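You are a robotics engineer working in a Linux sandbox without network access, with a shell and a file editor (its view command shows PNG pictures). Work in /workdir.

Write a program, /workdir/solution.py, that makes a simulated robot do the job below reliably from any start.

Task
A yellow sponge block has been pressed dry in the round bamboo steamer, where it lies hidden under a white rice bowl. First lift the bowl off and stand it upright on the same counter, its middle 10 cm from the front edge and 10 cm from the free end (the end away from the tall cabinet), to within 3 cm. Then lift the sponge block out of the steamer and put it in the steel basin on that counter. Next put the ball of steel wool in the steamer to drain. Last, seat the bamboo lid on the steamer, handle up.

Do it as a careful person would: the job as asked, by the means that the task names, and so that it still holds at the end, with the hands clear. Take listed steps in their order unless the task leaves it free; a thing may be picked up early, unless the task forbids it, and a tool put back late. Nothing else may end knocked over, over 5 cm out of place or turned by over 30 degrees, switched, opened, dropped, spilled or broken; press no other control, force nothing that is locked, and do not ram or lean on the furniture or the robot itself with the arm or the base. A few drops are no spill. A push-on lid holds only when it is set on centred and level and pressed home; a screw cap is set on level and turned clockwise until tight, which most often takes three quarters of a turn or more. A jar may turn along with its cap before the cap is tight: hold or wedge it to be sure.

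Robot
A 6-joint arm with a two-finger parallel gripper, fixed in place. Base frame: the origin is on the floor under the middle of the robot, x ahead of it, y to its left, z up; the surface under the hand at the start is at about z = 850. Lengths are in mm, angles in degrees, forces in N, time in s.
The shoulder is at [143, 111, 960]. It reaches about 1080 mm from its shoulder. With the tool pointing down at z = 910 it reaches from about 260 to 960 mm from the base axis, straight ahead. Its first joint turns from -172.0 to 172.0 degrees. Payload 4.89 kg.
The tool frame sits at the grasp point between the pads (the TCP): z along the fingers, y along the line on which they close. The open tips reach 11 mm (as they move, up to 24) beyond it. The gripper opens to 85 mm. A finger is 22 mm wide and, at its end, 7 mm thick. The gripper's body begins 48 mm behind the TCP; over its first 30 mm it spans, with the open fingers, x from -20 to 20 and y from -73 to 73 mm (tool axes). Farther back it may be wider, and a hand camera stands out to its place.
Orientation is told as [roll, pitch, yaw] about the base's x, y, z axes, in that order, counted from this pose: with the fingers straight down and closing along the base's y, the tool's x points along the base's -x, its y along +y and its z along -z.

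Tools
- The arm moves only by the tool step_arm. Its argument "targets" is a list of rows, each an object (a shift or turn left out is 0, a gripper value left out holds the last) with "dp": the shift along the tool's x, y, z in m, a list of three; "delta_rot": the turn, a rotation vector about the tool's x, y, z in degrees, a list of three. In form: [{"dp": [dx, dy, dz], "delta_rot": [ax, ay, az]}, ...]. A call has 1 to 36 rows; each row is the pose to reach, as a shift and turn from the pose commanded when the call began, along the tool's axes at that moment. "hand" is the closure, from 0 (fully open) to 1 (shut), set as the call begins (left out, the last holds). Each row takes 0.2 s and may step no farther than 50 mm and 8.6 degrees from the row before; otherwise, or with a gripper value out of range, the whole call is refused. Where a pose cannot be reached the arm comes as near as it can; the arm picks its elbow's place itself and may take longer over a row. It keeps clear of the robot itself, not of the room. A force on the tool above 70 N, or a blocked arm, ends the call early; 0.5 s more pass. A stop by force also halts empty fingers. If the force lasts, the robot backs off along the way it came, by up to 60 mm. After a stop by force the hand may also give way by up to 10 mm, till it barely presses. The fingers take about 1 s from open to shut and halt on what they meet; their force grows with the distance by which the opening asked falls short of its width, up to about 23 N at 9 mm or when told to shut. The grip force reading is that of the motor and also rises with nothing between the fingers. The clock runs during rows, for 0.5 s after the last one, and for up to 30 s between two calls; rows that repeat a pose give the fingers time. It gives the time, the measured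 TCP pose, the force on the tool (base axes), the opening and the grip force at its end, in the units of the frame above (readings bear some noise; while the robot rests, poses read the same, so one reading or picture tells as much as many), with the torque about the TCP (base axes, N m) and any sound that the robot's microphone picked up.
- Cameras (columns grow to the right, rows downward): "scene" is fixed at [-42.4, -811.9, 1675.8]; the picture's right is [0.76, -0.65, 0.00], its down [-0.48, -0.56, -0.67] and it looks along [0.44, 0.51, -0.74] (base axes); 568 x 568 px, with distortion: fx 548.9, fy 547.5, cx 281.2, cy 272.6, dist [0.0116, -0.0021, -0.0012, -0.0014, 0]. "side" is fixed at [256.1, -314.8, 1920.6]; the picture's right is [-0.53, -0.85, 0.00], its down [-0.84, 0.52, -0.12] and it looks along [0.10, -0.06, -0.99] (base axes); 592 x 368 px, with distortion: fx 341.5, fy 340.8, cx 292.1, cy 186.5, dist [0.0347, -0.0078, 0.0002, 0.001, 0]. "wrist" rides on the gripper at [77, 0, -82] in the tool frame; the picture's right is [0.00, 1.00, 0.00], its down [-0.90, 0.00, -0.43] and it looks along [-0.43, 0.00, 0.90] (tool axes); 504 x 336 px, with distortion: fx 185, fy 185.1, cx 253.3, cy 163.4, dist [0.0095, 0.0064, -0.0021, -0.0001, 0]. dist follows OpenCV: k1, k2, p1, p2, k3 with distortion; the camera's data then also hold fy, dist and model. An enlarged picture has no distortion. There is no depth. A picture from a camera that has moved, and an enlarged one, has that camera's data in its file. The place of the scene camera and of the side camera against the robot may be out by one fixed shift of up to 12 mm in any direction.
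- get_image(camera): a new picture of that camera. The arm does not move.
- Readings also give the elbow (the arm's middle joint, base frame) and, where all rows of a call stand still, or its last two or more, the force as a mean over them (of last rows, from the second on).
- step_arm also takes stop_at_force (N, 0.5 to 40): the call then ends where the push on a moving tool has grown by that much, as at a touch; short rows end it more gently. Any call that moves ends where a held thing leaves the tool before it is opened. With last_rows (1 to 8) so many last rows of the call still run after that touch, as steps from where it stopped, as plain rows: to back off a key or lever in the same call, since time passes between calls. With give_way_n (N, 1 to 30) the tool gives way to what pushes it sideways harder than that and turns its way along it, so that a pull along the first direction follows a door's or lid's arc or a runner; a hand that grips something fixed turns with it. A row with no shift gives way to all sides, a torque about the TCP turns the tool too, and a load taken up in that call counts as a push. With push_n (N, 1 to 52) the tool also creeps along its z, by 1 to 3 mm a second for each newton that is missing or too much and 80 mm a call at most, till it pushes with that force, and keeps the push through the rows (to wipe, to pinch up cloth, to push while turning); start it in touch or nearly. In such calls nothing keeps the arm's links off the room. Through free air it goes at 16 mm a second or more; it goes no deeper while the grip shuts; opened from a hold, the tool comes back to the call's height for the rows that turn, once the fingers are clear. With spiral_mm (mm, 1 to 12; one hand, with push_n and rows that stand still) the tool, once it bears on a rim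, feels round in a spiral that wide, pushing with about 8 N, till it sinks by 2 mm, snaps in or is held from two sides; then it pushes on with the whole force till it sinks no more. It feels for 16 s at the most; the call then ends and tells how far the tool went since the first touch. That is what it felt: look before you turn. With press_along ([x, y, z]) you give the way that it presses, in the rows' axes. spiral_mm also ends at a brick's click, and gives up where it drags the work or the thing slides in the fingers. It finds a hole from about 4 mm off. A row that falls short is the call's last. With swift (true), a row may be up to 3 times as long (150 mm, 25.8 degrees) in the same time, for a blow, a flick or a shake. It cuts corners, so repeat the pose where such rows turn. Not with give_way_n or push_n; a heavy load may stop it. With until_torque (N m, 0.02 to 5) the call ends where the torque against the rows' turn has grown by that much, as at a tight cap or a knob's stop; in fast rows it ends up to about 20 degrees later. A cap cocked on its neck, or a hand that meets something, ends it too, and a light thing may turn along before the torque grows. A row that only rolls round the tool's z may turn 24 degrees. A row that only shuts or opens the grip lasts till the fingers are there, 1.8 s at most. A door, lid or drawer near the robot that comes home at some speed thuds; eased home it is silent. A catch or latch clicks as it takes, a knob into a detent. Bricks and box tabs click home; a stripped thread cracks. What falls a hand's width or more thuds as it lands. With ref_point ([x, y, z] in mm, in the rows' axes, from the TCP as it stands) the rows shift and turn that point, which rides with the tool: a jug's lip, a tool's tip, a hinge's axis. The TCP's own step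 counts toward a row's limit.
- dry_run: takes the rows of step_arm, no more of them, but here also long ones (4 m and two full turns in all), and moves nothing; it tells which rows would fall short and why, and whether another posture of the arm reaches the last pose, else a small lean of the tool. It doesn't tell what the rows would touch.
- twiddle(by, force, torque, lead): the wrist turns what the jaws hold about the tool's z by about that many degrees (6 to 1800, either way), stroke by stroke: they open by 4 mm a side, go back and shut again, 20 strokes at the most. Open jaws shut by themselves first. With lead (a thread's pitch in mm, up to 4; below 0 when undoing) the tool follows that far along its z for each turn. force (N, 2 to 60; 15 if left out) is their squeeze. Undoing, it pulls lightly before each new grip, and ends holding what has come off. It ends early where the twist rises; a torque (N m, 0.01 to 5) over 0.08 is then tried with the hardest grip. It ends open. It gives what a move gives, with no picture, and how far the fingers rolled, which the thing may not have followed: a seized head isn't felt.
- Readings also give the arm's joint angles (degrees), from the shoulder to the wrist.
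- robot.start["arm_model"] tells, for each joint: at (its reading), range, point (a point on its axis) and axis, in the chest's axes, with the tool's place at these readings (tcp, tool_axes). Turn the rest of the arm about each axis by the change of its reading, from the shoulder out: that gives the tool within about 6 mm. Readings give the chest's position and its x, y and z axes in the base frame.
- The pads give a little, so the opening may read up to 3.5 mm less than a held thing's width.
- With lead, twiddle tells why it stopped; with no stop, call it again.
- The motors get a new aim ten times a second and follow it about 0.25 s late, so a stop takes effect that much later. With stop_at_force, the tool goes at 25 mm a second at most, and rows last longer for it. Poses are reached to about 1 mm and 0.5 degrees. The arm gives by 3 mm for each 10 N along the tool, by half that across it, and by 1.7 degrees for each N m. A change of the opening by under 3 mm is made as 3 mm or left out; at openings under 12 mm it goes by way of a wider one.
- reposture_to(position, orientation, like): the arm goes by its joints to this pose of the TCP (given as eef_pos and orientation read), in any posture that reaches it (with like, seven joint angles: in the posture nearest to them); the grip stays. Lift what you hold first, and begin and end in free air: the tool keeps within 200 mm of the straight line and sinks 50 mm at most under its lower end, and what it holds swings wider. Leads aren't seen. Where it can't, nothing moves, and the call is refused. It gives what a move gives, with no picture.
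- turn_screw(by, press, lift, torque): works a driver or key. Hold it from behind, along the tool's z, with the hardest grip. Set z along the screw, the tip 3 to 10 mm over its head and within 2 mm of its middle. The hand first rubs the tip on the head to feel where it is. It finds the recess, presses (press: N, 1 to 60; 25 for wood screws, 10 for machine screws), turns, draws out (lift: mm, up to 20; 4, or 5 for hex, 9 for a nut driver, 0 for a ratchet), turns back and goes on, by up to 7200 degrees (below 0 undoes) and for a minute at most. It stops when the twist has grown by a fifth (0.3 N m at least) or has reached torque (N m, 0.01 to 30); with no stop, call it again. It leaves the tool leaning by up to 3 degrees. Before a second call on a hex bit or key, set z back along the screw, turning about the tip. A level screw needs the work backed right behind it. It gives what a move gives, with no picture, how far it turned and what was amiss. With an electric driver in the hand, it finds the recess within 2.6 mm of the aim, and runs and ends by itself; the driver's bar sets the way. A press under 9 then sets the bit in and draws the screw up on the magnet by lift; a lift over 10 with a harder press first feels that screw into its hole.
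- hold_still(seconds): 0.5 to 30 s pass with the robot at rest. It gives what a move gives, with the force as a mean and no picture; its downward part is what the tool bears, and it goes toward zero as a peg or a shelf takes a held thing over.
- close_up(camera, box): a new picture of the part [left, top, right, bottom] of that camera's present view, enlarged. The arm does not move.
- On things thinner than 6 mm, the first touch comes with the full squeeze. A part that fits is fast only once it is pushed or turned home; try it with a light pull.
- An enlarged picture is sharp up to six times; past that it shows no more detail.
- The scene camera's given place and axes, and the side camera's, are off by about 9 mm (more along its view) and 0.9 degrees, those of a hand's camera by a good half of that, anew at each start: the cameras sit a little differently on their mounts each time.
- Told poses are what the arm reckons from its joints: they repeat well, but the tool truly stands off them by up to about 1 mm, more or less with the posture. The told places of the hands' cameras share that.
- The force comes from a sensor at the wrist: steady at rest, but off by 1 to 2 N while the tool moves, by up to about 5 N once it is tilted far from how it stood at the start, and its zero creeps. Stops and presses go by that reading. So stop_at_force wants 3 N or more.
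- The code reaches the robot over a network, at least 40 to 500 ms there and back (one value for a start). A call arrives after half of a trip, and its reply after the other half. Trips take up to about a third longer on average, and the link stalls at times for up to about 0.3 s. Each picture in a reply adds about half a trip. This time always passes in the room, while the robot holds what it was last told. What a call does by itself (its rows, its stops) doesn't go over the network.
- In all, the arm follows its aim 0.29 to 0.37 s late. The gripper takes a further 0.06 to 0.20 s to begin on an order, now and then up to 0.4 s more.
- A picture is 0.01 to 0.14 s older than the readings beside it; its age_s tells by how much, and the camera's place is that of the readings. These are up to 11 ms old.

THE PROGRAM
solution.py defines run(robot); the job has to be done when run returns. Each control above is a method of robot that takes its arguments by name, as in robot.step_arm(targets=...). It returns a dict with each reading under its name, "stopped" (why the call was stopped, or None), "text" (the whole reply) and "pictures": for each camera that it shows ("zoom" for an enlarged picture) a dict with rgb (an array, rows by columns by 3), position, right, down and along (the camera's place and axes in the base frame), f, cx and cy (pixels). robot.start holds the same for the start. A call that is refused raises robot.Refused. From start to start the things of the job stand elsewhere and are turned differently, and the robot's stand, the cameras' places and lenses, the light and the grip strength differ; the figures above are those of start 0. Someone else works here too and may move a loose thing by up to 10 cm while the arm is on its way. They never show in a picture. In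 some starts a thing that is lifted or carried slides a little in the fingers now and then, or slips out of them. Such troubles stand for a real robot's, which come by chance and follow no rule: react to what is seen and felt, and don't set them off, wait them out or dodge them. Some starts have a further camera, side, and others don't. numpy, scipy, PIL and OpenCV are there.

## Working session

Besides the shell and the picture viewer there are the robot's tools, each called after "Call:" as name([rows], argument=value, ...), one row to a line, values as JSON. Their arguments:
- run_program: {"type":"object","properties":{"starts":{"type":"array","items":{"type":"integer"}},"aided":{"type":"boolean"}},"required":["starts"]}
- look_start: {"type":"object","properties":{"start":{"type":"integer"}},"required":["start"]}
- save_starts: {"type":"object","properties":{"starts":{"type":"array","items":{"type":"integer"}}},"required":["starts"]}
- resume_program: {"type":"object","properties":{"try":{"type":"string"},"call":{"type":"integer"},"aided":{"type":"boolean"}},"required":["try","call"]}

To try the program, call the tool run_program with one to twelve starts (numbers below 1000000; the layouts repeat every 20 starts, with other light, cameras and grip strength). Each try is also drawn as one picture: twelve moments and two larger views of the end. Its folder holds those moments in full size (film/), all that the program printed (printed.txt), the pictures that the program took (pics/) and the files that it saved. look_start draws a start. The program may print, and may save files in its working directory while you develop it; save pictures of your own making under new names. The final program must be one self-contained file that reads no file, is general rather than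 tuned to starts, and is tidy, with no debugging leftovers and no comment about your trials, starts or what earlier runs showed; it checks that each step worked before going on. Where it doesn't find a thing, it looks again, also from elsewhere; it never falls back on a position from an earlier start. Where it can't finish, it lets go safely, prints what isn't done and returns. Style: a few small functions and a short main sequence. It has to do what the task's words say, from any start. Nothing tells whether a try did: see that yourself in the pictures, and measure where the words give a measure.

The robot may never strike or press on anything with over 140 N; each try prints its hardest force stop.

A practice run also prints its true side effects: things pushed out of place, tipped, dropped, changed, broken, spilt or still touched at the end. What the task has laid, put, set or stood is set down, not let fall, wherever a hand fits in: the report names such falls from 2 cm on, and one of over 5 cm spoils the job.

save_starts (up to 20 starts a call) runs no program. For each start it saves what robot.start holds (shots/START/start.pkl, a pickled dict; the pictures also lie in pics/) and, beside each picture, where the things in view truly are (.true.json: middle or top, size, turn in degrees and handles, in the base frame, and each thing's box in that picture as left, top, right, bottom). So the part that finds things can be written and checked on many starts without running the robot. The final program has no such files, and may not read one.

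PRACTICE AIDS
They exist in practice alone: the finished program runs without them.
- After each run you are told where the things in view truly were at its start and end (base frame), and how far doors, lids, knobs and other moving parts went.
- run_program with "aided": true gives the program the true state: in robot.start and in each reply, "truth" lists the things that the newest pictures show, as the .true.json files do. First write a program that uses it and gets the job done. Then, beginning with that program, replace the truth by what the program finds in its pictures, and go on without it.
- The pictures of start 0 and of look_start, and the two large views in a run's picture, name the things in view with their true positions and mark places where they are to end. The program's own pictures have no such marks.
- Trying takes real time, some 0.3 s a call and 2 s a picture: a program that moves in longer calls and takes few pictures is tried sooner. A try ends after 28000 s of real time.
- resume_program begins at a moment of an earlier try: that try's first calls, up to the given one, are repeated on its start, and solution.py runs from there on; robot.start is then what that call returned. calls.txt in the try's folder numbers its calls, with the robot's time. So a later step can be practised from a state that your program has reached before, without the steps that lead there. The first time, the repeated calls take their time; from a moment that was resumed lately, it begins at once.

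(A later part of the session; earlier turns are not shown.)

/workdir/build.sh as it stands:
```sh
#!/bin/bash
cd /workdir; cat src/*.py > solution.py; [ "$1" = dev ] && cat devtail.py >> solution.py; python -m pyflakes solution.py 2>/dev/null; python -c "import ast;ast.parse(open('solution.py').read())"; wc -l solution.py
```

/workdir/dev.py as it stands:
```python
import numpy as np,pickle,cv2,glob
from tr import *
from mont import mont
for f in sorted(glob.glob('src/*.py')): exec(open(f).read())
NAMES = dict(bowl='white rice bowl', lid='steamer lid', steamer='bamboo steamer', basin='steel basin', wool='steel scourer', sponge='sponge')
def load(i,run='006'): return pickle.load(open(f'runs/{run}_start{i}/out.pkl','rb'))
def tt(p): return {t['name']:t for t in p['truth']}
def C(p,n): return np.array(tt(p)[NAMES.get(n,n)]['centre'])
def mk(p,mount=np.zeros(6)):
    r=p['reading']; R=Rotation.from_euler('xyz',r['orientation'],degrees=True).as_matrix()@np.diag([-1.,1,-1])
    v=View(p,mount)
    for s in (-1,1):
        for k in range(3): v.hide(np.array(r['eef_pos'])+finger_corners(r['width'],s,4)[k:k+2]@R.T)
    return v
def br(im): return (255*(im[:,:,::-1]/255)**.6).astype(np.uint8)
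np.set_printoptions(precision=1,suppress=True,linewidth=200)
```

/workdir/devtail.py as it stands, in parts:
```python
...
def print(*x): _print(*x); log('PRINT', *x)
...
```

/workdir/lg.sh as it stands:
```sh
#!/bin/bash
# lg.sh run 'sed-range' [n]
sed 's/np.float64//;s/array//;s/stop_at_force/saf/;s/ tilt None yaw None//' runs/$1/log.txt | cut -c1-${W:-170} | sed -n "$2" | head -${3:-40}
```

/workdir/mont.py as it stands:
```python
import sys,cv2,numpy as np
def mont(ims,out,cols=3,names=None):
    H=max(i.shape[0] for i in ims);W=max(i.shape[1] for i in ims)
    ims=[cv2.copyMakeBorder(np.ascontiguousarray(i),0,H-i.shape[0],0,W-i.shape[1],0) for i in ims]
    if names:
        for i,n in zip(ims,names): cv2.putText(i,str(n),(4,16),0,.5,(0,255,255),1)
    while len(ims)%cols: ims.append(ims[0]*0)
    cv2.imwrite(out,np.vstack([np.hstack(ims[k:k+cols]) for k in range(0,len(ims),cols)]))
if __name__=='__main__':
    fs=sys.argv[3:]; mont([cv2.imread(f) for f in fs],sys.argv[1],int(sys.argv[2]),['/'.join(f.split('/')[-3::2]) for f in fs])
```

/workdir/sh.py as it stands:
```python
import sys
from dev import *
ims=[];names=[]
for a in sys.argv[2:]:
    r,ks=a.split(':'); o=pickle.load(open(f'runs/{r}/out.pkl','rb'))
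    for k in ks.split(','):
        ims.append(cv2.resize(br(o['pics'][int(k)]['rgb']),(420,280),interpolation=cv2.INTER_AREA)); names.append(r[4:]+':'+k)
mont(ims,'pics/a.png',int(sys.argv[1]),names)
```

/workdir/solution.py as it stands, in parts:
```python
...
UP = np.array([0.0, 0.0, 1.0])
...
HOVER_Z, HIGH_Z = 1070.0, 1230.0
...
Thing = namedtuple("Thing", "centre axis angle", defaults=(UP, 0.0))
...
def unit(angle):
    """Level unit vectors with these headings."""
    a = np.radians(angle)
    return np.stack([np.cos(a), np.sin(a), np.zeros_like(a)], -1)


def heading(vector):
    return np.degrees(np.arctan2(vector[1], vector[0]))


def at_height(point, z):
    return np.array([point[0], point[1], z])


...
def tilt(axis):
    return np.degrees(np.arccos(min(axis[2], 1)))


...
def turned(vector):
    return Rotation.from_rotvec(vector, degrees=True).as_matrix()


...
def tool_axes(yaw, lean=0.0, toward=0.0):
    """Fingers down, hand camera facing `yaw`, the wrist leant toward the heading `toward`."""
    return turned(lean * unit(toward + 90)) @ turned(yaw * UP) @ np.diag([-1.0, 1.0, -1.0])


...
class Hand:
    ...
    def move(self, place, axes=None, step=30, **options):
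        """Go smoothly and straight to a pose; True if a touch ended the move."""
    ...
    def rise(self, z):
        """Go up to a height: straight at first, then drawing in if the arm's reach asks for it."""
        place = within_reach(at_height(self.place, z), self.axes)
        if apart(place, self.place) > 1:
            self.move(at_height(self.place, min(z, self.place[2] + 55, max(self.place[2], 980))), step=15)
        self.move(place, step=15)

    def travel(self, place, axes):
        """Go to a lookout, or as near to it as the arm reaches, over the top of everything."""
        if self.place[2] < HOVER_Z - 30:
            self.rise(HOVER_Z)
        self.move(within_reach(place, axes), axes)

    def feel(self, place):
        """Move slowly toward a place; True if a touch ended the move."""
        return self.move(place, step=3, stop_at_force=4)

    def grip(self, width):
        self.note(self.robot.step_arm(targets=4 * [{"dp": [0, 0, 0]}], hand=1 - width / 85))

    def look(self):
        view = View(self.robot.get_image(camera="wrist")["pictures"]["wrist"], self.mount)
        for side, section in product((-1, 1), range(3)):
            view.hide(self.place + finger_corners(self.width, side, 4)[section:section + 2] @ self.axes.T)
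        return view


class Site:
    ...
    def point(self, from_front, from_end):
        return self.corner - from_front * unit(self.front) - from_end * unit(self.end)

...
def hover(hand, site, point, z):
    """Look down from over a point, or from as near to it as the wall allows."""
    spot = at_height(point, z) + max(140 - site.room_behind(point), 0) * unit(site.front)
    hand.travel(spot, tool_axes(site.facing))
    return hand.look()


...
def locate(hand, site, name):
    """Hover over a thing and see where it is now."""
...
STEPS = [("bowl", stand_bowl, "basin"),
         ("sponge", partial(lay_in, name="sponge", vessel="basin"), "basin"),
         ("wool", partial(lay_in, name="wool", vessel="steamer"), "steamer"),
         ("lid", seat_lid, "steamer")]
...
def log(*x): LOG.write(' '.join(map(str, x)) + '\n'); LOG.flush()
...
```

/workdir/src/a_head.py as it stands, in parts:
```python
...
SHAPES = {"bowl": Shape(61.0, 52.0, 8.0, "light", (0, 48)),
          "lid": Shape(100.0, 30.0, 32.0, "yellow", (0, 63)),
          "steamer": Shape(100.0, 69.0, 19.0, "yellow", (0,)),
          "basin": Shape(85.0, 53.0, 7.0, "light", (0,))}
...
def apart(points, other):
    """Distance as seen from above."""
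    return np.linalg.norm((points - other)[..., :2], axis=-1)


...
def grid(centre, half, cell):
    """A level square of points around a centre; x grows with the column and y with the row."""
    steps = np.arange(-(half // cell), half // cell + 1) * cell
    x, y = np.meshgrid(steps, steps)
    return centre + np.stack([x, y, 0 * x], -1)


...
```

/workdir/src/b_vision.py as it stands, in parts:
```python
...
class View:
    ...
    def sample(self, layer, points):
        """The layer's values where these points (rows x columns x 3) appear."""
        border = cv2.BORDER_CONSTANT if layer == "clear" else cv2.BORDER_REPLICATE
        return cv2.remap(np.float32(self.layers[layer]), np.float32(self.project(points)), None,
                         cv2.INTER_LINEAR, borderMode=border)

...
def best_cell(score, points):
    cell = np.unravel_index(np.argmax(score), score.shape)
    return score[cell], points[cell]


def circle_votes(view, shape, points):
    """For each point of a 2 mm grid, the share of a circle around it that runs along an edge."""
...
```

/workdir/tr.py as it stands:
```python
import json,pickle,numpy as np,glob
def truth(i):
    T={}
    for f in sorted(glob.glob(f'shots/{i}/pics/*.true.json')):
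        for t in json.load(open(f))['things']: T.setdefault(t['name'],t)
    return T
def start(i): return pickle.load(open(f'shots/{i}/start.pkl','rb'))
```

```bash
cd /workdir && grep -n "grasp lid" runs/011_start48/log.txt | head -2; ./lg.sh 011_start48 '/grasp lid/,$p' 34; echo; ./lg.sh 011_start44 '/grasp lid/,$p' 46
```

```text
104:    grasp lid [ 605.4 -476.4  914.8] lean 0 yaw -46 clear 58
273:    grasp lid [ 539.4 -434.5  913.1] lean 0 yaw -28 clear 54
    grasp lid [ 605.4 -476.4  914.8] lean 0 yaw -46 clear 58
75 t147 step 3 {'hand': 0.55} [605.4, -475.6, 1070.9] [-0.2, 0.0, -46.1] F [-0.7, 0.5, -0.2] [-0.05, -0.12, 0.02] w 37.9 0.0 j7 -5.6  
76 t148 step 4  [606.0, -476.2, 984.9] [0.3, -0.1, -46.1] F [-0.1, -0.2, 0.5] [0.04, -0.02, 0.02] w 37.9 0.0 j7 -5.8  
77 PIC 25 wrist seat_lid/pick/close_in
    sight lid 120 [ 605.4 -476.2  879.6] t0.0 a136 err [-0.6 -0.2] true [606.0, -476.0, 876.0] tilt 0 yaw 132.0
78 t154 step 25 {'saf': 4} [605.0, -477.0, 915.0] [0.3, -0.1, -46.1] F [0.0, 0.2, 0.8] [-0.01, -0.01, -0.01] w 37.9 0.1 j7 -5.9  
79 PIC 26 wrist seat_lid/pick
    sight lid 110 [ 605.3 -475.9  880.3] t0.0 a136 err [-0.7  0.1] true [606.0, -476.0, 876.0] tilt 0 yaw 132.0
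80 t156 step 4 {'hand': 1.0} [605.0, -477.0, 915.0] [0.3, 0.0, -46.1] F [0.0, 0.6, 0.8] [-0.07, -0.02, 0.0] w 7.6 19.6 j7 -5.9  
81 t159 step 8  [605.0, -476.6, 1011.9] [0.3, 0.0, -46.1] F [-0.4, 0.2, -0.8] [0.0, -0.09, -0.01] w 8.0 20.0 j7 -5.8  
82 t161 step 14  [476.8, -368.0, 1011.4] [0.4, -0.3, -46.1] F [-0.1, 0.5, -0.1] [-0.02, -0.05, -0.01] w 0.0 15.8 j7 -9.5 stopped in row 8: the held thing left the tool; t
PRINT Trouble with the lid: stopped in row 8: the held thing left the tool; the commanded pose is now the measured one.
83 t162 hold 0 {'seconds': 0.5} [476.5, -368.0, 1011.9] [0.3, -0.2, -46.1] F [-0.3, -0.3, 0.8] [0.08, -0.06, 0.0] w 0.0 15.6 j7 -9.5  
84 t164 step 4 {'hand': 0.55} [476.5, -368.0, 1011.8] [0.3, -0.2, -46.1] F [-0.3, -0.6, 0.2] [0.13, -0.08, 0.0] w 37.9 0.2 j7 -9.5  
85 t166 step 6  [476.2, -367.4, 1081.7] [0.3, -0.2, -46.1] F [-0.4, 0.1, 0.3] [0.0, -0.08, -0.02] w 37.9 0.1 j7 -9.5  
86 t168 step 4  [410.0, -310.3, 1069.5] [-0.1, -0.2, -45.5] F [0.0, 0.3, 0.5] [0.0, -0.05, 0.0] w 37.9 0.1 j7 -12.7  
87 PIC 27 wrist seat_lid/locate
    sight steamer 130 [ 408.6 -309.   919.1] t0.0 a0 err [-0.4 -0. ] true [409.0, -309.0, 886.0] tilt 0 yaw 135.0
88 t170 step 10  [606.4, -475.3, 1069.8] [0.1, 0.2, -45.0] F [-0.7, 0.1, 0.4] [0.0, -0.11, 0.02] w 37.9 0.0 j7 -6.7  
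89 PIC 28 wrist seat_lid/pick/close_in/locate
    sight lid 130 None 
90 t173 step 9  [432.9, -516.3, 1229.9] [0.1, 0.1, -45.1] F [0.0, 0.1, 0.6] [0.01, -0.03, -0.03] w 37.9 0.1 j7 -21.3  
91 PIC 29 wrist seat_lid/pick/close_in/locate/search
    sight lid 380 None 
92 t176 step 8  [270.9, -423.8, 1229.0] [-0.2, -0.1, -45.5] F [0.1, 0.2, -0.1] [-0.02, -0.01, 0.0] w 37.9 0.0 j7 -34.4  
93 PIC 30 wrist seat_lid/pick/close_in/locate/search
    sight lid 380 [ 396.7 -317.3  938.9] t0.0 a148 err [-151.3  116.7] true [548.0, -434.0, 909.0] tilt 25 yaw 132.0
94 t178 step 9  [396.7, -317.3, 1070.8] [0.0, -0.1, -45.1] F [-0.7, 0.1, 0.6] [0.02, -0.12, 0.01] w 37.9 0.1 j7 -15.1  
95 PIC 31 wrist seat_lid/pick/close_in/locate
    sight steamer 110 [ 408.7 -308.4  919.2] t0.0 a0 err [-0.3  0.6] true [409.0, -309.0, 886.0] tilt 0 yaw 135.0
    sight lid 130 None 
96 t181 step 10  [433.3, -516.9, 1229.6] [0.1, -0.1, -45.1] F [-0.2, 0.6, 0.6] [-0.05, -0.06, -0.02] w 37.9 0.1 j7 -21.3  
97 PIC 32 wrist seat_lid/pick/close_in/locate/search
    sight lid 380 None 

    grasp lid [ 616.9 -521.5  914.8] lean 0 yaw 48 clear 75
75 t169 step 19 {'hand': 0.55} [617.4, -521.3, 1071.9] [0.0, 0.0, 48.0] F [0.3, -0.1, -0.1] [0.02, 0.07, -0.01] w 37.6 0.1 j7 -101.2  
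76 t171 step 4  [617.3, -521.4, 984.7] [0.0, 0.0, 48.0] F [0.4, -0.4, 0.3] [0.04, 0.07, -0.01] w 37.6 0.1 j7 -101.2  
77 PIC 25 wrist seat_lid/pick/close_in
    sight lid 120 [ 616.8 -521.   879.8] t0.0 a48 err [-0.2 -0. ] true [617.0, -521.0, 876.0] tilt 0 yaw -130.0
78 t178 step 25 {'saf': 4} [616.4, -521.9, 915.0] [0.0, 0.0, 48.0] F [0.5, 0.0, 0.1] [0.01, 0.1, 0.02] w 37.6 0.1 j7 -101.3  
79 PIC 26 wrist seat_lid/pick
    sight lid 110 None 
80 t181 step 4 {'hand': 1.0} [616.4, -522.0, 915.1] [0.0, 0.0, 48.0] F [0.3, 0.0, 0.2] [0.0, 0.06, 0.02] w 0.0 26.1 j7 -101.3  
81 t183 step 8  [616.3, -521.7, 1012.0] [-0.1, 0.0, 48.0] F [0.4, -0.1, -0.2] [0.01, 0.05, 0.0] w 0.0 25.9 j7 -101.3  
PRINT Trouble with the lid: the fingers are empty.
82 t185 hold 0 {'seconds': 0.5} [616.3, -521.7, 1011.9] [0.0, 0.0, 48.0] F [0.4, 0.0, -0.3] [0.0, 0.06, 0.0] w 0.0 26.9 j7 -101.3  
83 t187 step 4 {'hand': 0.55} [616.3, -521.7, 1011.9] [0.0, 0.0, 48.0] F [0.3, -0.1, -0.3] [0.01, 0.04, 0.0] w 38.0 0.0 j7 -101.3  
84 t189 step 6  [616.0, -521.0, 1082.0] [0.0, 0.0, 48.0] F [0.6, 0.0, 0.2] [0.0, 0.11, 0.0] w 38.0 0.1 j7 -101.3  
85 t194 step 19  [369.0, -351.9, 1069.7] [-0.2, 0.1, -45.0] F [1.0, 0.0, -0.1] [0.01, 0.16, 0.01] w 38.0 0.0 j7 -20.2  
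86 PIC 27 wrist seat_lid/locate
    sight steamer 130 [ 369.3 -351.7  919.6] t0.0 a0 err [-0.7 -0.7] true [370.0, -351.0, 886.0] tilt 0 yaw 135.0
87 t197 step 11  [616.0, -522.2, 1070.6] [0.2, 0.0, -45.5] F [0.3, 0.4, 0.1] [-0.05, 0.05, 0.0] w 38.0 0.1 j7 -7.8  
88 PIC 28 wrist seat_lid/pick/close_in/locate
    sight lid 130 [ 532.5 -480.1  878.7] t0.0 a50 err [-0.5 -0.1] true [533.0, -480.0, 876.0] tilt 0 yaw -127.0
89 t200 step 5  [532.4, -480.3, 1070.1] [-0.2, -0.3, -45.5] F [0.6, -0.4, 0.1] [0.07, 0.09, 0.01] w 38.0 0.0 j7 -11.4  
90 PIC 29 wrist seat_lid/pick/close_in/locate
    sight steamer 110 None 
    sight basin 110 [ 403.6 -618.4  903. ] t0.0 a0 err [-2.4  3.6] true [406.0, -622.0, 877.0] tilt 0 yaw -137.0
    sight lid 130 [ 532.9 -480.6  878.5] t0.0 a52 err [-0.1 -0.6] true [533.0, -480.0, 876.0] tilt 0 yaw -127.0
    grasp lid [ 532.9 -480.6  914.5] lean 0 yaw 52 clear 54
91 t206 step 20 {'hand': 0.55} [532.6, -480.1, 1069.9] [0.2, 0.0, 52.0] F [0.5, 0.2, 0.0] [-0.04, 0.09, 0.03] w 38.0 0.1 j7 -108.9  
92 t207 step 4  [533.3, -480.7, 985.0] [0.2, 0.0, 52.0] F [0.6, -0.7, 0.4] [0.09, 0.09, 0.04] w 38.0 0.0 j7 -108.8  
93 PIC 30 wrist seat_lid/pick/close_in
    sight lid 120 [ 532.7 -479.7  879.8] t0.0 a52 err [-0.3  0.3] true [533.0, -480.0, 876.0] tilt 0 yaw -127.0
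94 t214 step 25 {'saf': 4} [533.3, -479.6, 914.6] [0.2, 0.0, 52.0] F [0.5, 0.0, 0.2] [0.0, 0.1, 0.03] w 38.0 0.0 j7 -108.8  
95 PIC 31 wrist seat_lid/pick
    sight lid 110 [ 532.7 -479.9  880. ] t0.0 a60 err [-0.3  0.1] true [533.0, -480.0, 876.0] tilt 0 yaw -127.0
96 t217 step 4 {'hand': 1.0} [533.1, -479.4, 914.7] [-0.3, -0.1, 52.0] F [0.4, 0.4, 0.0] [0.0, 0.1, 0.02] w 7.6 32.5 j7 -108.9  
97 t218 step 8  [533.6, -479.9, 986.0] [-0.4, 0.0, 52.0] F [0.4, 0.3, -0.1] [-0.04, 0.07, 0.01] w 0.0 27.1 j7 -108.9 stopped in row 5: the held thing left the tool; th 
PRINT Trouble with the lid: stopped in row 5: the held thing left the tool; the commanded pose is now the measured one.
98 t220 hold 0 {'seconds': 0.5} [533.1, -479.8, 986.1] [-0.3, -0.1, 52.0] F [0.4, 0.1, -0.3] [-0.01, 0.06, 0.01] w 0.0 26.3 j7 -108.9  
99 t222 step 4 {'hand': 0.55} [533.1, -479.8, 986.1] [-0.3, -0.1, 52.0] F [0.6, 0.3, -0.4] [-0.03, 0.09, 0.02] w 38.0 0.0 j7 -108.9  
100 t224 step 6  [533.1, -479.4, 1055.9] [-0.3, -0.1, 52.0] F [0.6, 0.1, -0.3] [-0.01, 0.12, -0.01] w 38.0 0.0 j7 -108.9  
101 t229 step 20  [369.6, -351.8, 1069.8] [-0.1, 0.0, -45.5] F [0.0, -0.3, 0.5] [0.06, 0.0, -0.01] w 38.0 0.0 j7 -19.7  
102 PIC 32 wrist seat_lid/locate
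    sight lid 110 None 
    sight steamer 130 [ 369.1 -351.7  919.4] t0.0 a0 err [-0.9 -0.7] true [370.0, -351.0, 886.0] tilt 0 yaw 135.0
103 t232 step 8  [533.3, -479.0, 1069.9] [-0.1, -0.1, -45.0] F [0.6, 0.3, 0.1] [-0.05, 0.08, 0.01] w 38.0 0.1 j7 -11.8  
104 PIC 33 wrist seat_lid/pick/close_in/locate
    sight steamer 110 None 
```

View /workdir/runs/011_start48/film.png

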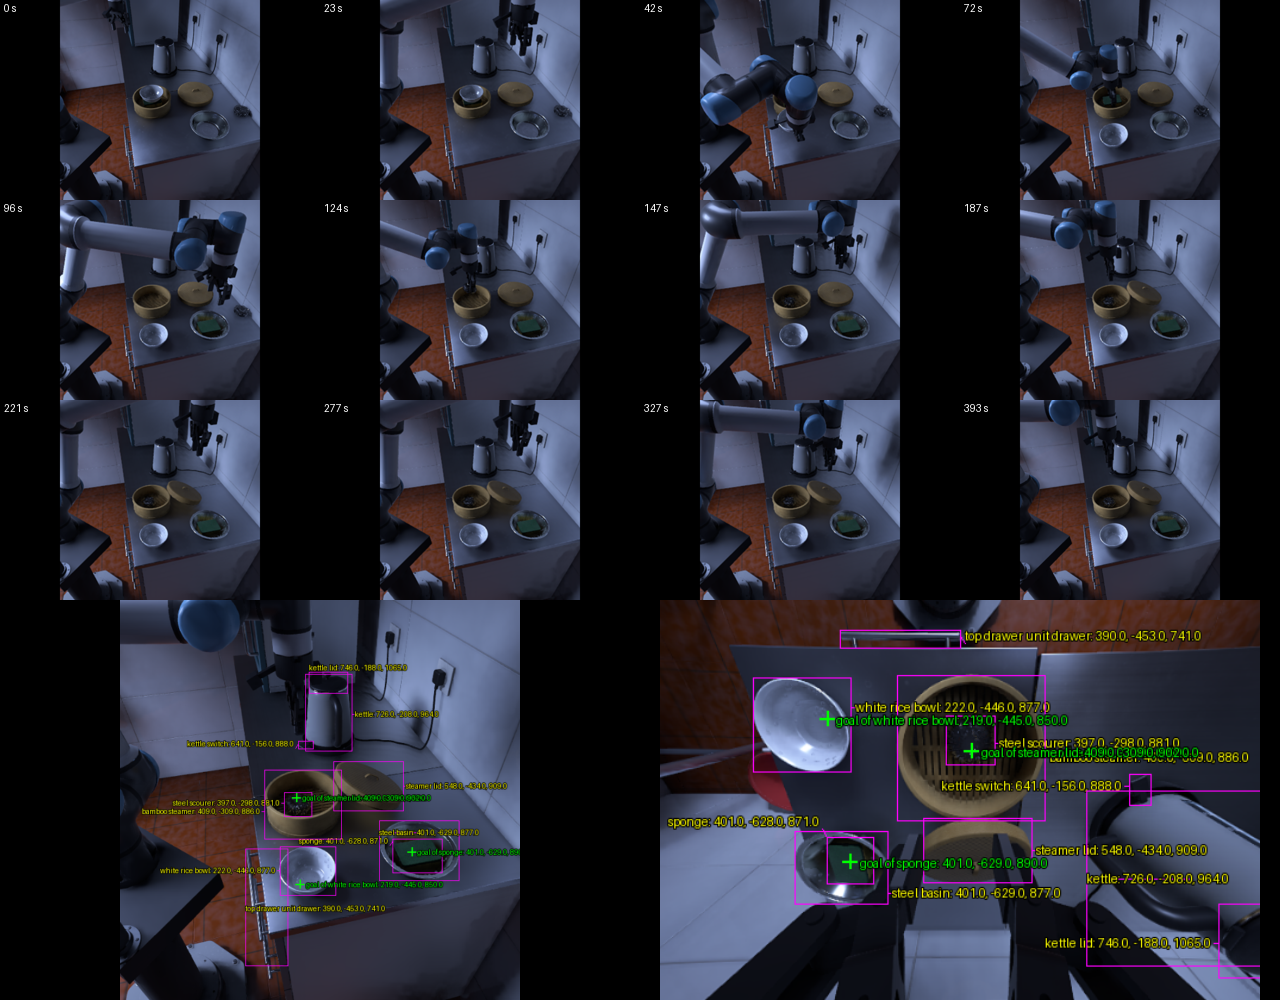

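```bash
cd /workdir && grep "sight lid" runs/011_start48/log.txt | grep -v None | cut -c1-60 | sed 's/  */ /g' | awk '{print $3,$4,$5,$6,$7}' | sort | uniq -c | sort -rn | head -14; python - <<'EOF'
from dev import *
o=load(48,'011'); p=o['pics'][28]
print(tt(p)['steamer lid'])
EOF
python sh.py 3 011_start48:27,28,29,30,31,32
```

```text
      1 380 [ 607.3 -475.9 876.1]
      1 380 [ 558. -435.2 876.1]
      1 380 [ 557.6 -437.3 875.6]
      1 380 [ 556.2 -439.1 880.4]
      1 380 [ 539.2 -434.8 878.3]
      1 380 [ 539.1 -434.5 879.7]
      1 380 [ 431.5 -300.1 889.1]
      1 380 [ 398.7 -316.1 935.9]
      1 380 [ 396.7 -317.3 938.9]
      1 380 [ 396.6 -315.8 936.6]
      1 380 [ 396.5 -316.4 938.
      1 380 [ 396.2 -317.6 939.8]
      1 380 [ 395.1 -316.5 939.4]
      1 380 [ 393.7 -316.3 940.2]
{'name': 'steamer lid', 'centre': [548.0, -434.0, 909.0], 'size': [200.0, 200.0, 51.0], 'yaw': 132.0, 'tilt': 25, 'foot_top_z': [835.0, 983.0], 'handles': [[556.0, -440.0, 931.0]]}
```

View /workdir/pics/a.png

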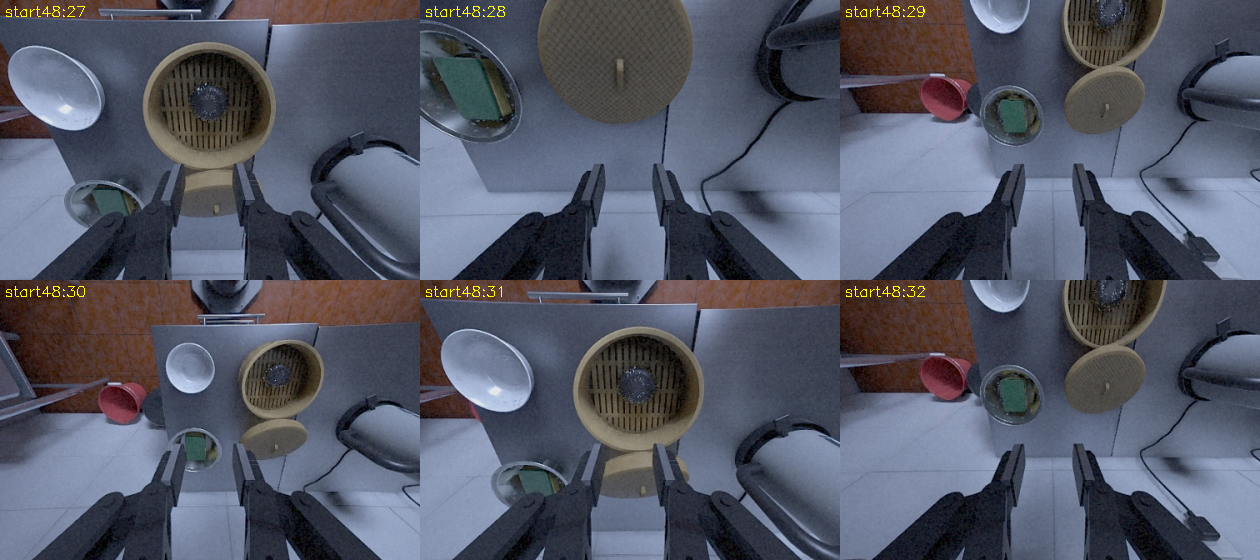

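```bash
cd /workdir && cat > exp1.py <<'EOF'

def true_lid():
    t = TRUE['steamer lid']; c = np.array(t['centre']); a = np.array(t['handles'][0]) - c
    ax = turned(t['tilt'] * unit(heading(a) + 90)) @ UP
    return Thing(c + 4.5 * ax, ax, t['yaw'])
def drop_test(hand, site):
    rng = np.random.default_rng(int(abs(site.corner[0] * 100)))
    st = locate(hand, site, 'steamer').centre
    home = locate(hand, site, 'lid').centre
    for k in range(7):
        hover(hand, site, true_lid().centre, 1130)
        lid = true_lid()
        if tilt(lid.axis) > 50: return True
        yaw = (lid.angle - site.facing - 30 + 90) % 180 - 90 + 30 + site.facing
        axes = tool_axes(yaw, tilt(lid.axis), heading(lid.axis)); place = lid.centre + 36 * lid.axis
        hand.move(place - 120 * axes[:, 2], axes, hand=1 - 38 / 85)
        hand.move(place - 70 * axes[:, 2], axes); log('CLOSE'); hand.look()
        hand.feel(place); hand.look()
        hand.grip(0); hand.taken_at = hand.place, hand.axes
        hand.rise(1012)
        st = np.array(TRUE['bamboo steamer']['centre'])
        d = rng.uniform(*[(150, 195), (110, 150), (85, 110), (50, 85), (20, 50), (5, 20), (100, 190)][k])
        spot = at_height(st + d * unit(heading(home - st) + rng.uniform(-25, 25)), 1012)
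        hand.move(spot, tool_axes(yaw + rng.uniform(-40, 40)))
        hand.taken_at = None; hand.grip(38); hand.grip(38)
        hover(hand, site, spot, HOVER_Z)
        log('DROP', round(d), len(PICS) - 1, TRUE['steamer lid'], TRUE['bamboo steamer']['centre'])
        for swing in (-70, 0, 70):
            hand.travel(at_height(spot, 1140), tool_axes(site.facing + swing)); hand.look()
        hover(hand, site, site.point(300, 200), HIGH_Z)
    return True
STEPS[3] = ('lid', drop_test, 'steamer')
ATTEMPTS_ = 1
EOF
./build.sh dev && cat exp1.py >> solution.py
```

```text
800 solution.py
```

Call:
run_program(starts=[48,41,50,47], aided=true)

```text
start 48: the program ran to its end; ended at 423 s after 235 calls; force stops 0; side effects: none; picture: runs/012_start48/film.png
truly, at the start (base frame, mm): white rice bowl middle [411.0, -310.0, 924.0], turned 135.0 degrees; top of the drawer unit top [441.0, -507.0, 850.0], turned 135.0 degrees; sponge middle [411.0, -310.0, 882.0]; steel basin middle [401.0, -629.0, 877.0], turned -72.0 degrees; steel scourer middle [598.0, -733.0, 865.0]; bamboo steamer middle [411.0, -310.0, 886.0], turned 135.0 degrees; steamer lid middle [606.0, -476.0, 876.0], turned 132.0 degrees; kettle lid middle [746.0, -188.0, 1065.0], turned to -0.0 degrees (shut 0.0, open 82.0); kettle switch middle [641.0, -156.0, 888.0], turned to 0.0 degrees (shut 0.0, open 14.0); kettle middle [726.0, -208.0, 964.0], turned -135.0 degrees; kettle base middle [748.0, -185.0, 861.0], turned -135.0 degrees
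truly, at the end (base frame, mm): white rice bowl middle [223.0, -445.0, 877.0], turned 136.0 degrees; top of the drawer unit top [441.0, -507.0, 850.0], turned 135.0 degrees; sponge middle [401.0, -628.0, 871.0]; steel basin middle [401.0, -629.0, 877.0], turned -72.0 degrees; steel scourer middle [398.0, -299.0, 881.0]; bamboo steamer middle [410.0, -309.0, 886.0], turned 135.0 degrees; steamer lid middle [558.0, -378.0, 915.0], turned 65.0 degrees
truly, parts that move: kettle lid turns from 0 (shut) to 82 (open) degrees: -0 at the start, -0 to -0 on the way, -0 at the end; kettle switch turns from 0 (shut) to 14 (open) degrees: 0 at the start, 0 to 0 on the way, 0 at the end; top drawer unit drawer slides from 0 (shut) to 495 (open) mm: 0 at the start, 0 to 0 on the way, 0 at the end; second drawer unit drawer slides from 0 (shut) to 495 (open) mm: 0 at the start, 0 to 0 on the way, 0 at the end; third drawer unit drawer slides from 0 (shut) to 495 (open) mm: 0 at the start, 0 to 0 on the way, 0 at the end
All four steps are done.

start 41: the program ran to its end; ended at 661 s after 326 calls; force stops 0; side effects: none; picture: runs/012_start41/film.png
truly, at the start (base frame, mm): white rice bowl middle [342.0, -379.0, 924.0], turned 135.0 degrees; top of the drawer unit top [405.0, -542.0, 850.0], turned 135.0 degrees; sponge middle [342.0, -379.0, 882.0]; steel basin middle [321.0, -626.0, 877.0], turned 135.0 degrees; steel scourer middle [427.0, -728.0, 865.0]; bamboo steamer middle [342.0, -379.0, 886.0], turned 135.0 degrees; steamer lid middle [593.0, -577.0, 876.0], turned -53.0 degrees
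truly, at the end (base frame, mm): white rice bowl middle [186.0, -483.0, 877.0], turned 135.0 degrees; top of the drawer unit top [405.0, -542.0, 850.0], turned 135.0 degrees; sponge middle [316.0, -630.0, 872.0]; steel basin middle [316.0, -630.0, 877.0], turned 129.0 degrees; steel scourer middle [340.0, -376.0, 881.0]; bamboo steamer middle [340.0, -377.0, 886.0], turned 135.0 degrees; steamer lid middle [468.0, -518.0, 905.0], turned -65.0 degrees
truly, parts that move: top drawer unit drawer slides from 0 (shut) to 495 (open) mm: 0 at the start, 0 to 0 on the way, 0 at the end; kettle switch turns from 0 (shut) to 14 (open) degrees: 0 at the start, 0 to 0 on the way, 0 at the end; kettle lid turns from 0 (shut) to 82 (open) degrees: -0 at the start, -0 to -0 on the way, -0 at the end; second drawer unit drawer slides from 0 (shut) to 495 (open) mm: 0 at the start, 0 to 0 on the way, 0 at the end
Trouble with the lid: stopped in row 5: the held thing left the tool; the commanded pose is now the measured one.
Trouble with the lid: the lid was not seen clearly.
Trouble with the lid: the lid was not seen clearly.
All four steps are done.

start 50: the program ran to its end; ended at 497 s after 253 calls; force stops 0; side effects: none; picture: runs/012_start50/film.png
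truly, at the start (base frame, mm): white rice bowl middle [420.0, -231.0, 924.0], turned 135.0 degrees; top of the drawer unit top [441.0, -436.0, 850.0], turned 135.0 degrees; sponge middle [420.0, -231.0, 882.0]; steel basin middle [324.0, -519.0, 877.0], turned -36.0 degrees; steel scourer middle [543.0, -640.0, 865.0]; bamboo steamer middle [420.0, -231.0, 886.0], turned 135.0 degrees; steamer lid middle [680.0, -477.0, 876.0], turned -133.0 degrees; kettle lid middle [746.0, -117.0, 1065.0], turned to -0.0 degrees (shut 0.0, open 82.0); kettle middle [726.0, -137.0, 964.0], turned -135.0 degrees; kettle switch middle [641.0, -86.0, 888.0], turned to 0.0 degrees (shut 0.0, open 14.0); kettle base middle [748.0, -115.0, 861.0], turned -135.0 degrees; kettle base plug middle [875.0, -423.0, 1100.0], turned -135.0 degrees
truly, at the end (base frame, mm): white rice bowl middle [223.0, -375.0, 877.0], turned 137.0 degrees; top of the drawer unit top [441.0, -436.0, 850.0], turned 135.0 degrees; sponge middle [324.0, -520.0, 870.0]; steel basin middle [324.0, -520.0, 877.0], turned -36.0 degrees; steel scourer middle [417.0, -226.0, 881.0]; bamboo steamer middle [417.0, -227.0, 886.0], turned 135.0 degrees; steamer lid middle [538.0, -376.0, 904.0], turned -118.0 degrees
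truly, parts that move: kettle lid turns from 0 (shut) to 82 (open) degrees: -0 at the start, -0 to -0 on the way, -0 at the end; kettle switch turns from 0 (shut) to 14 (open) degrees: 0 at the start, 0 to 0 on the way, 0 at the end; top drawer unit drawer slides from 0 (shut) to 495 (open) mm: 0 at the start, 0 to 0 on the way, 0 at the end; second drawer unit drawer slides from 0 (shut) to 495 (open) mm: 0 at the start, 0 to 0 on the way, 0 at the end; third drawer unit drawer slides from 0 (shut) to 495 (open) mm: 0 at the start, 0 to 0 on the way, 0 at the end
Trouble with the lid: the fingers are empty.
All four steps are done.

start 47: the program ran to its end; ended at 294 s after 147 calls; force stops 0; side effects: steamer lid was dropped, not set down; picture: runs/012_start47/film.png
truly, at the start (base frame, mm): white rice bowl middle [424.0, -368.0, 924.0], turned 135.0 degrees; top of the drawer unit top [441.0, -578.0, 850.0], turned 135.0 degrees; sponge middle [424.0, -368.0, 882.0]; steel basin middle [407.0, -687.0, 877.0], turned 42.0 degrees; steel scourer middle [482.0, -851.0, 865.0]; bamboo steamer middle [424.0, -368.0, 886.0], turned 135.0 degrees; steamer lid middle [650.0, -595.0, 876.0], turned 135.0 degrees; kettle lid middle [746.0, -259.0, 1065.0], turned to -0.0 degrees (shut 0.0, open 82.0); kettle switch middle [641.0, -227.0, 888.0], turned to 0.0 degrees (shut 0.0, open 14.0); kettle middle [726.0, -278.0, 964.0], turned -135.0 degrees; kettle base middle [748.0, -256.0, 861.0], turned -135.0 degrees
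truly, at the end (base frame, mm): white rice bowl middle [223.0, -516.0, 877.0], turned 135.0 degrees; top of the drawer unit top [441.0, -578.0, 850.0], turned 135.0 degrees; sponge middle [407.0, -688.0, 871.0]; steel basin middle [407.0, -687.0, 877.0], turned 42.0 degrees; steel scourer middle [414.0, -362.0, 881.0]; bamboo steamer middle [421.0, -367.0, 886.0], turned 135.0 degrees; steamer lid middle [520.0, -491.0, 916.0], turned 128.0 degrees; kettle base plug middle [875.0, -564.0, 1100.0], turned -135.0 degrees; kettle lid middle [746.0, -259.0, 1065.0], turned to -0.0 degrees (shut 0.0, open 82.0); kettle base cord middle [853.0, -493.0, 906.0]; kettle middle [726.0, -278.0, 964.0], turned -135.0 degrees; top drawer unit drawer middle [390.0, -524.0, 741.0], slid to 0.0 (shut 0.0, open 495.0); kettle switch middle [641.0, -227.0, 888.0], turned to 0.0 degrees (shut 0.0, open 14.0); kettle base middle [748.0, -256.0, 861.0], turned -135.0 degrees
truly, parts that move: kettle lid turns from 0 (shut) to 82 (open) degrees: -0 at the start, -0 to -0 on the way, -0 at the end; kettle switch turns from 0 (shut) to 14 (open) degrees: 0 at the start, 0 to 0 on the way, 0 at the end; top drawer unit drawer slides from 0 (shut) to 495 (open) mm: 0 at the start, 0 to 0 on the way, 0 at the end; second drawer unit drawer slides from 0 (shut) to 495 (open) mm: 0 at the start, 0 to 0 on the way, 0 at the end
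Trouble with the sponge: the basin is not where it was.
Trouble with the lid: the arm fell short.
Stopped: the arm fell short. Not done: lid.
```

```bash
cd /workdir && for s in 48 41 50 47; do echo $s; grep DROP runs/012_start$s/log.txt | sed "s/'name': 'steamer lid', //;s/'size': \[200.0, 200.0, 51.0\], //;s/'foot_top_z[^]]*\], //;s/\.0//g"; done; grep -B7 -A3 "basin is not" runs/012_start47/log.txt | cut -c1-170; grep -B4 -A6 "Trouble with the lid: the arm" runs/012_start47/log.txt | cut -c1-170
```

```text
48
DROP 154 28 {'centre': [548, -448, 904], 'yaw': 124, 'tilt': 21, 'handles': [[554, -454, 927]]} [410, -310, 886]
DROP 122 36 {'centre': [500, -445, 914], 'yaw': 166, 'tilt': 30, 'handles': [[507, -455, 935]]} [410, -310, 886]
DROP 93 44 {'centre': [544, -393, 916], 'yaw': 160, 'tilt': 31, 'handles': [[554, -400, 936]]} [410, -310, 886]
DROP 58 52 {'centre': [457, -344, 947], 'yaw': 133, 'tilt': 0, 'handles': [[457, -344, 971]]} [410, -309, 886]
DROP 44 60 {'centre': [434, -338, 947], 'yaw': 110, 'tilt': 0, 'handles': [[434, -338, 971]]} [410, -309, 886]
DROP 10 68 {'centre': [411, -310, 939], 'yaw': 100, 'tilt': 0, 'handles': [[411, -310, 963]]} [410, -309, 886]
DROP 110 76 {'centre': [558, -378, 915], 'yaw': 65, 'tilt': 30, 'handles': [[568, -384, 936]]} [410, -309, 886]
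41
DROP 163 28 {'centre': [474, -508, 910], 'yaw': -49, 'tilt': 25, 'handles': [[483, -514, 931]]} [342, -379, 886]
DROP 163 64 {'centre': [471, -541, 897], 'yaw': -45, 'tilt': 15, 'handles': [[476, -538, 920]]} [341, -378, 886]
DROP 139 72 {'centre': [472, -464, 916], 'yaw': -24, 'tilt': 31, 'handles': [[482, -471, 937]]} [341, -378, 886]
DROP 98 80 {'centre': [385, -477, 945], 'yaw': -52, 'tilt': 18, 'handles': [[389, -483, 968]]} [341, -378, 886]
DROP 51 88 {'centre': [366, -422, 947], 'yaw': -80, 'tilt': 0, 'handles': [[366, -422, 971]]} [341, -378, 886]
DROP 21 96 {'centre': [351, -391, 945], 'yaw': -52, 'tilt': 7, 'handles': [[350, -388, 969]]} [341, -378, 886]
DROP 6 104 {'centre': [342, -382, 944], 'yaw': -56, 'tilt': 3, 'handles': [[341, -381, 968]]} [341, -378, 886]
DROP 168 112 {'centre': [468, -518, 905], 'yaw': -65, 'tilt': 21, 'handles': [[474, -525, 927]]} [340, -377, 886]
50
DROP 192 34 {'centre': [563, -377, 876], 'yaw': -152, 'tilt': 0, 'handles': [[563, -377, 900]]} [419, -230, 886]
DROP 149 42 {'centre': [573, -316, 911], 'yaw': -129, 'tilt': 26, 'handles': [[582, -322, 933]]} [418, -229, 886]
DROP 103 50 {'centre': [490, -370, 916], 'yaw': -158, 'tilt': 30, 'handles': [[497, -380, 937]]} [418, -229, 886]
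DROP 59 58 {'centre': [461, -269, 947], 'yaw': 166, 'tilt': 0, 'handles': [[461, -269, 971]]} [418, -228, 886]
DROP 38 66 {'centre': [439, -258, 947], 'yaw': -161, 'tilt': 0, 'handles': [[439, -258, 971]]} [418, -228, 886]
DROP 15 74 {'centre': [428, -233, 945], 'yaw': -147, 'tilt': 5, 'handles': [[426, -232, 969]]} [418, -228, 886]
DROP 163 82 {'centre': [538, -376, 904], 'yaw': -118, 'tilt': 21, 'handles': [[543, -383, 927]]} [417, -227, 886]
47
DROP 175 32 {'centre': [576, -487, 904], 'yaw': 136, 'tilt': 21, 'handles': [[583, -491, 926]]} [421, -366, 886]
DROP 120 40 {'centre': [520, -491, 916], 'yaw': 128, 'tilt': 30, 'handles': [[527, -501, 937]]} [421, -367, 886]
    sight sponge 120 [ 422.3 -367.9  869. ] t0.0 a135 err [-1.7  0.1] true [424.0, -368.0, 882.0] tilt None yaw None
38 t78 step 25 {'stop_at_force': 4} [422.2, -368.2, 893.7] [-0.1, 0.1, -44.9] F [0.2, -0.6, -0.1] [0.08, 0.02, 0.01] w 80.0 0.0 j7 -15.5  
39 t81 step 4 {'hand': 0.51} [422.7, -369.0, 895.8] [-0.2, -0.1, -44.9] F [-0.1, 0.3, 4.7] [0.03, 0.01, 0.0] w 44.2 8.0 j7 -15.5  
40 t83 step 8  [422.4, -368.2, 987.6] [-0.2, 0.0, -44.9] F [0.3, -0.2, -0.4] [0.03, 0.04, -0.01] w 43.5 7.0 j7 -15.5  
41 t88 step 18  [405.2, -688.8, 989.6] [-0.1, 0.0, -44.9] F [-0.1, 0.0, -0.1] [-0.01, -0.02, 0.0] w 43.5 6.7 j7 -28.5  
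42 PIC 14 wrist lay_in
    sight basin 130 None 
PRINT Trouble with the sponge: the basin is not where it was.
43 t89 hold 0 {'seconds': 0.5} [405.2, -688.8, 989.8] [-0.2, 0.0, -44.9] F [-0.2, 0.3, -0.2] [-0.05, -0.03, 0.0] w 43.5 6.9 j7 -28.5  
44 t91 step 3  [405.2, -688.8, 989.8] [-0.2, 0.0, -44.9] F [-0.1, 0.4, -0.1] [-0.06, -0.01, -0.01] w 43.5 6.1 j7 -28.5  
45 t94 step 12  [422.7, -369.0, 991.1] [-0.2, 0.0, -44.9] F [-0.3, -0.4, -0.2] [0.05, -0.04, -0.01] w 43.5 6.4 j7 -15.5  
141 PIC 44 wrist 
142 t288 step 7  [521.3, -492.3, 1130.7] [-0.1, 0.1, -44.7] F [-0.4, -0.2, 0.3] [0.03, -0.06, 0.0] w 38.4 0.1 j7 -13.6  
143 PIC 45 wrist 
144 t290 step 7 {'hand': 0.55} [555.5, -542.5, 1071.4] [1.8, 23.1, -50.2] F [-0.5, 0.6, -1.2] [-0.02, -0.02, 0.01] w 38.4 0.0 j7 -6.9  
PRINT Trouble with the lid: the arm fell short.
145 t291 hold 0 {'seconds': 0.5} [555.0, -542.1, 1071.6] [1.8, 23.2, -50.2] F [-0.4, 0.7, -0.7] [-0.07, -0.02, 0.01] w 38.4 0.1 j7 -6.9  
146 t293 step 4 {'hand': 0.55} [555.0, -542.1, 1071.6] [1.8, 23.2, -50.2] F [-0.3, 1.0, -0.9] [-0.1, 0.0, 0.03] w 38.4 0.1 j7 -6.9  
147 t294 step 6  [555.1, -542.2, 1073.7] [1.8, 23.0, -50.2] F [-0.5, 1.1, -0.9] [-0.1, -0.02, 0.02] w 38.4 0.0 j7 -6.9  
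PRINT Stopped: the arm fell short. Not done: lid.
```

```bash
cd /workdir && python sh.py 3 012_start47:14 012_start41:80,96,104 012_start48:52,44 && python - <<'EOF'
from dev import *
import glob
res=[]
for f in sorted(glob.glob('runs/01[0-2]_start*/out.pkl')):
    o=pickle.load(open(f,'rb'))
    for k,p in enumerate(o['pics']):
        if p['where']==['lay_in'] and 'steel basin' in tt(p) and apart(C(p,'basin'),np.array(p['reading']['eef_pos']))<30:
            v=mk(p,o['mount']); near=C(p,'basin'); sh=SHAPES['basin']
            pts=grid(at_height(near,903),130+93,2); votes,c=best_cell(circle_votes(v,sh,pts)*(apart(pts,near)<=130),pts)
            res.append((round(votes,2),round(apart(c,near),1),f[5:16]))
print(sorted(res)[:10],len(res))
EOF
```

```text
[(np.float64(0.45), np.float64(4.5), '012_start47'), (np.float64(0.46), np.float64(2.0), '011_start47'), (np.float64(0.47), np.float64(2.8), '011_start53'), (np.float64(0.47), np.float64(2.8), '012_start47'), (np.float64(0.47), np.float64(4.0), '011_start46'), (np.float64(0.5), np.float64(4.0), '010_start37'), (np.float64(0.5), np.float64(5.7), '011_start48'), (np.float64(0.51), np.float64(2.0), '011_start51'), (np.float64(0.52), np.float64(2.8), '010_start45'), (np.float64(0.53), np.float64(2.8), '010_start38')] 29
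```

View /workdir/pics/a.png

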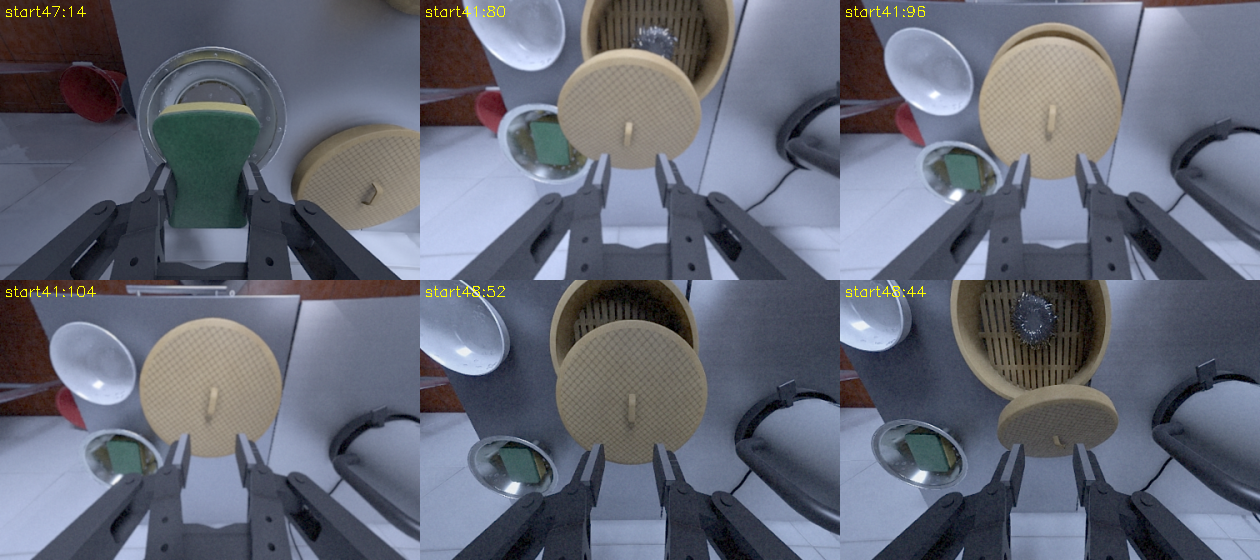

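```bash
cd /workdir && cat >> dev.py <<'EOF'
def true_lid(p):
    t = tt(p)['steamer lid']; c = np.array(t['centre']); a = np.array(t['handles'][0]) - c
    ax = turned(t['tilt'] * unit(heading(a) + 90)) @ UP
    return Thing(c + 4.5 * ax, ax, t['yaw'])
def drops():
    out=[]
    for f in sorted(glob.glob('runs/012_start*/log.txt')):
        o=pickle.load(open(f.replace('log.txt','out.pkl'),'rb'))
        for l in open(f):
            if l.startswith('DROP'): out.append((f[14:16],o,int(l.split()[2])))
    return out
EOF
python - <<'EOF'
from dev import *
def feats(v,c,ax=UP):
    pts=grid(np.zeros(3),100,3); r=apart(pts,0)
    if tilt(ax)>0.1: pts=pts@turned(tilt(ax)*unit(heading(ax)+90)).T
    pts=pts+c; cl=v.sample('clear',pts)>.9
    if cl[r<100].mean()<0.7: return None
    b=v.sample('bamboo',pts); L=np.log(v.sample('light',pts))
    m=cl&(r<85)
    ring=np.median(L[cl&(r>90)&(r<98)])
    return b[m].mean(), ((b>.5)&(L>ring-0.3))[m].mean(), L[m].std()
R={'lid':[],'st':[]}
for f in sorted(glob.glob('runs/01[0-2]_start*/out.pkl')):
    o=pickle.load(open(f,'rb'))
    for k,p in enumerate(o['pics']):
        if 'dist' in p and p['rgb'].shape[0]!=336: continue
        T=tt(p)
        if p['reading']['eef_pos'][2]<1040 or k<5: continue
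        v=mk(p,o['mount'])
        if 'steamer lid' in T:
            l=true_lid(p); x=feats(v,l.centre,l.axis)
            if x: R['lid'].append((*x,f[5:16],k))
            if 'bamboo steamer' in T and apart(l.centre,C(p,'steamer'))>150:
                x=feats(v,at_height(C(p,'steamer'),919))
                if x: R['st'].append((*x,f[5:16],k))
for n,r in R.items():
    a=np.array([x[:3] for x in r]); print(n,len(a)); 
    for j in range(3): print('  ',np.round(np.percentile(a[:,j],[0,1,5,25,50,75,95,99,100]),2).tolist())
print([(round(float(x[1]),2),*x[3:]) for x in sorted(R['lid'],key=lambda x:x[1])[:8]])
print([(round(float(x[1]),2),*x[3:]) for x in sorted(R['st'],key=lambda x:-x[1])[:8]])
EOF
```

```text
lid 543
   [0.97, 0.98, 1.0, 1.0, 1.0, 1.0, 1.0, 1.0, 1.0]
   [0.69, 0.84, 0.91, 0.97, 0.99, 0.99, 1.0, 1.0, 1.0]
   [0.04, 0.04, 0.05, 0.07, 0.1, 0.12, 0.16, 0.18, 0.23]
st 306
   [0.23, 0.24, 0.26, 0.38, 0.82, 0.88, 0.9, 0.99, 1.0]
   [0.0, 0.0, 0.02, 0.05, 0.11, 0.17, 0.31, 0.37, 0.37]
   [0.35, 0.37, 0.47, 0.6, 0.67, 0.74, 0.83, 0.87, 0.9]
[(0.69, '010_start40', 17), (0.71, '010_start40', 18), (0.72, '011_start40', 15), (0.72, '011_start40', 16), (0.82, '012_start47', 19), (0.84, '012_start47', 20), (0.84, '011_start47', 15), (0.86, '012_start48', 66)]
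[(0.37, '012_start50', 22), (0.37, '011_start50', 21), (0.37, '011_start50', 23), (0.37, '012_start50', 21), (0.37, '011_start50', 22), (0.36, '012_start50', 23), (0.34, '011_start39', 23), (0.34, '010_start39', 34)]
```

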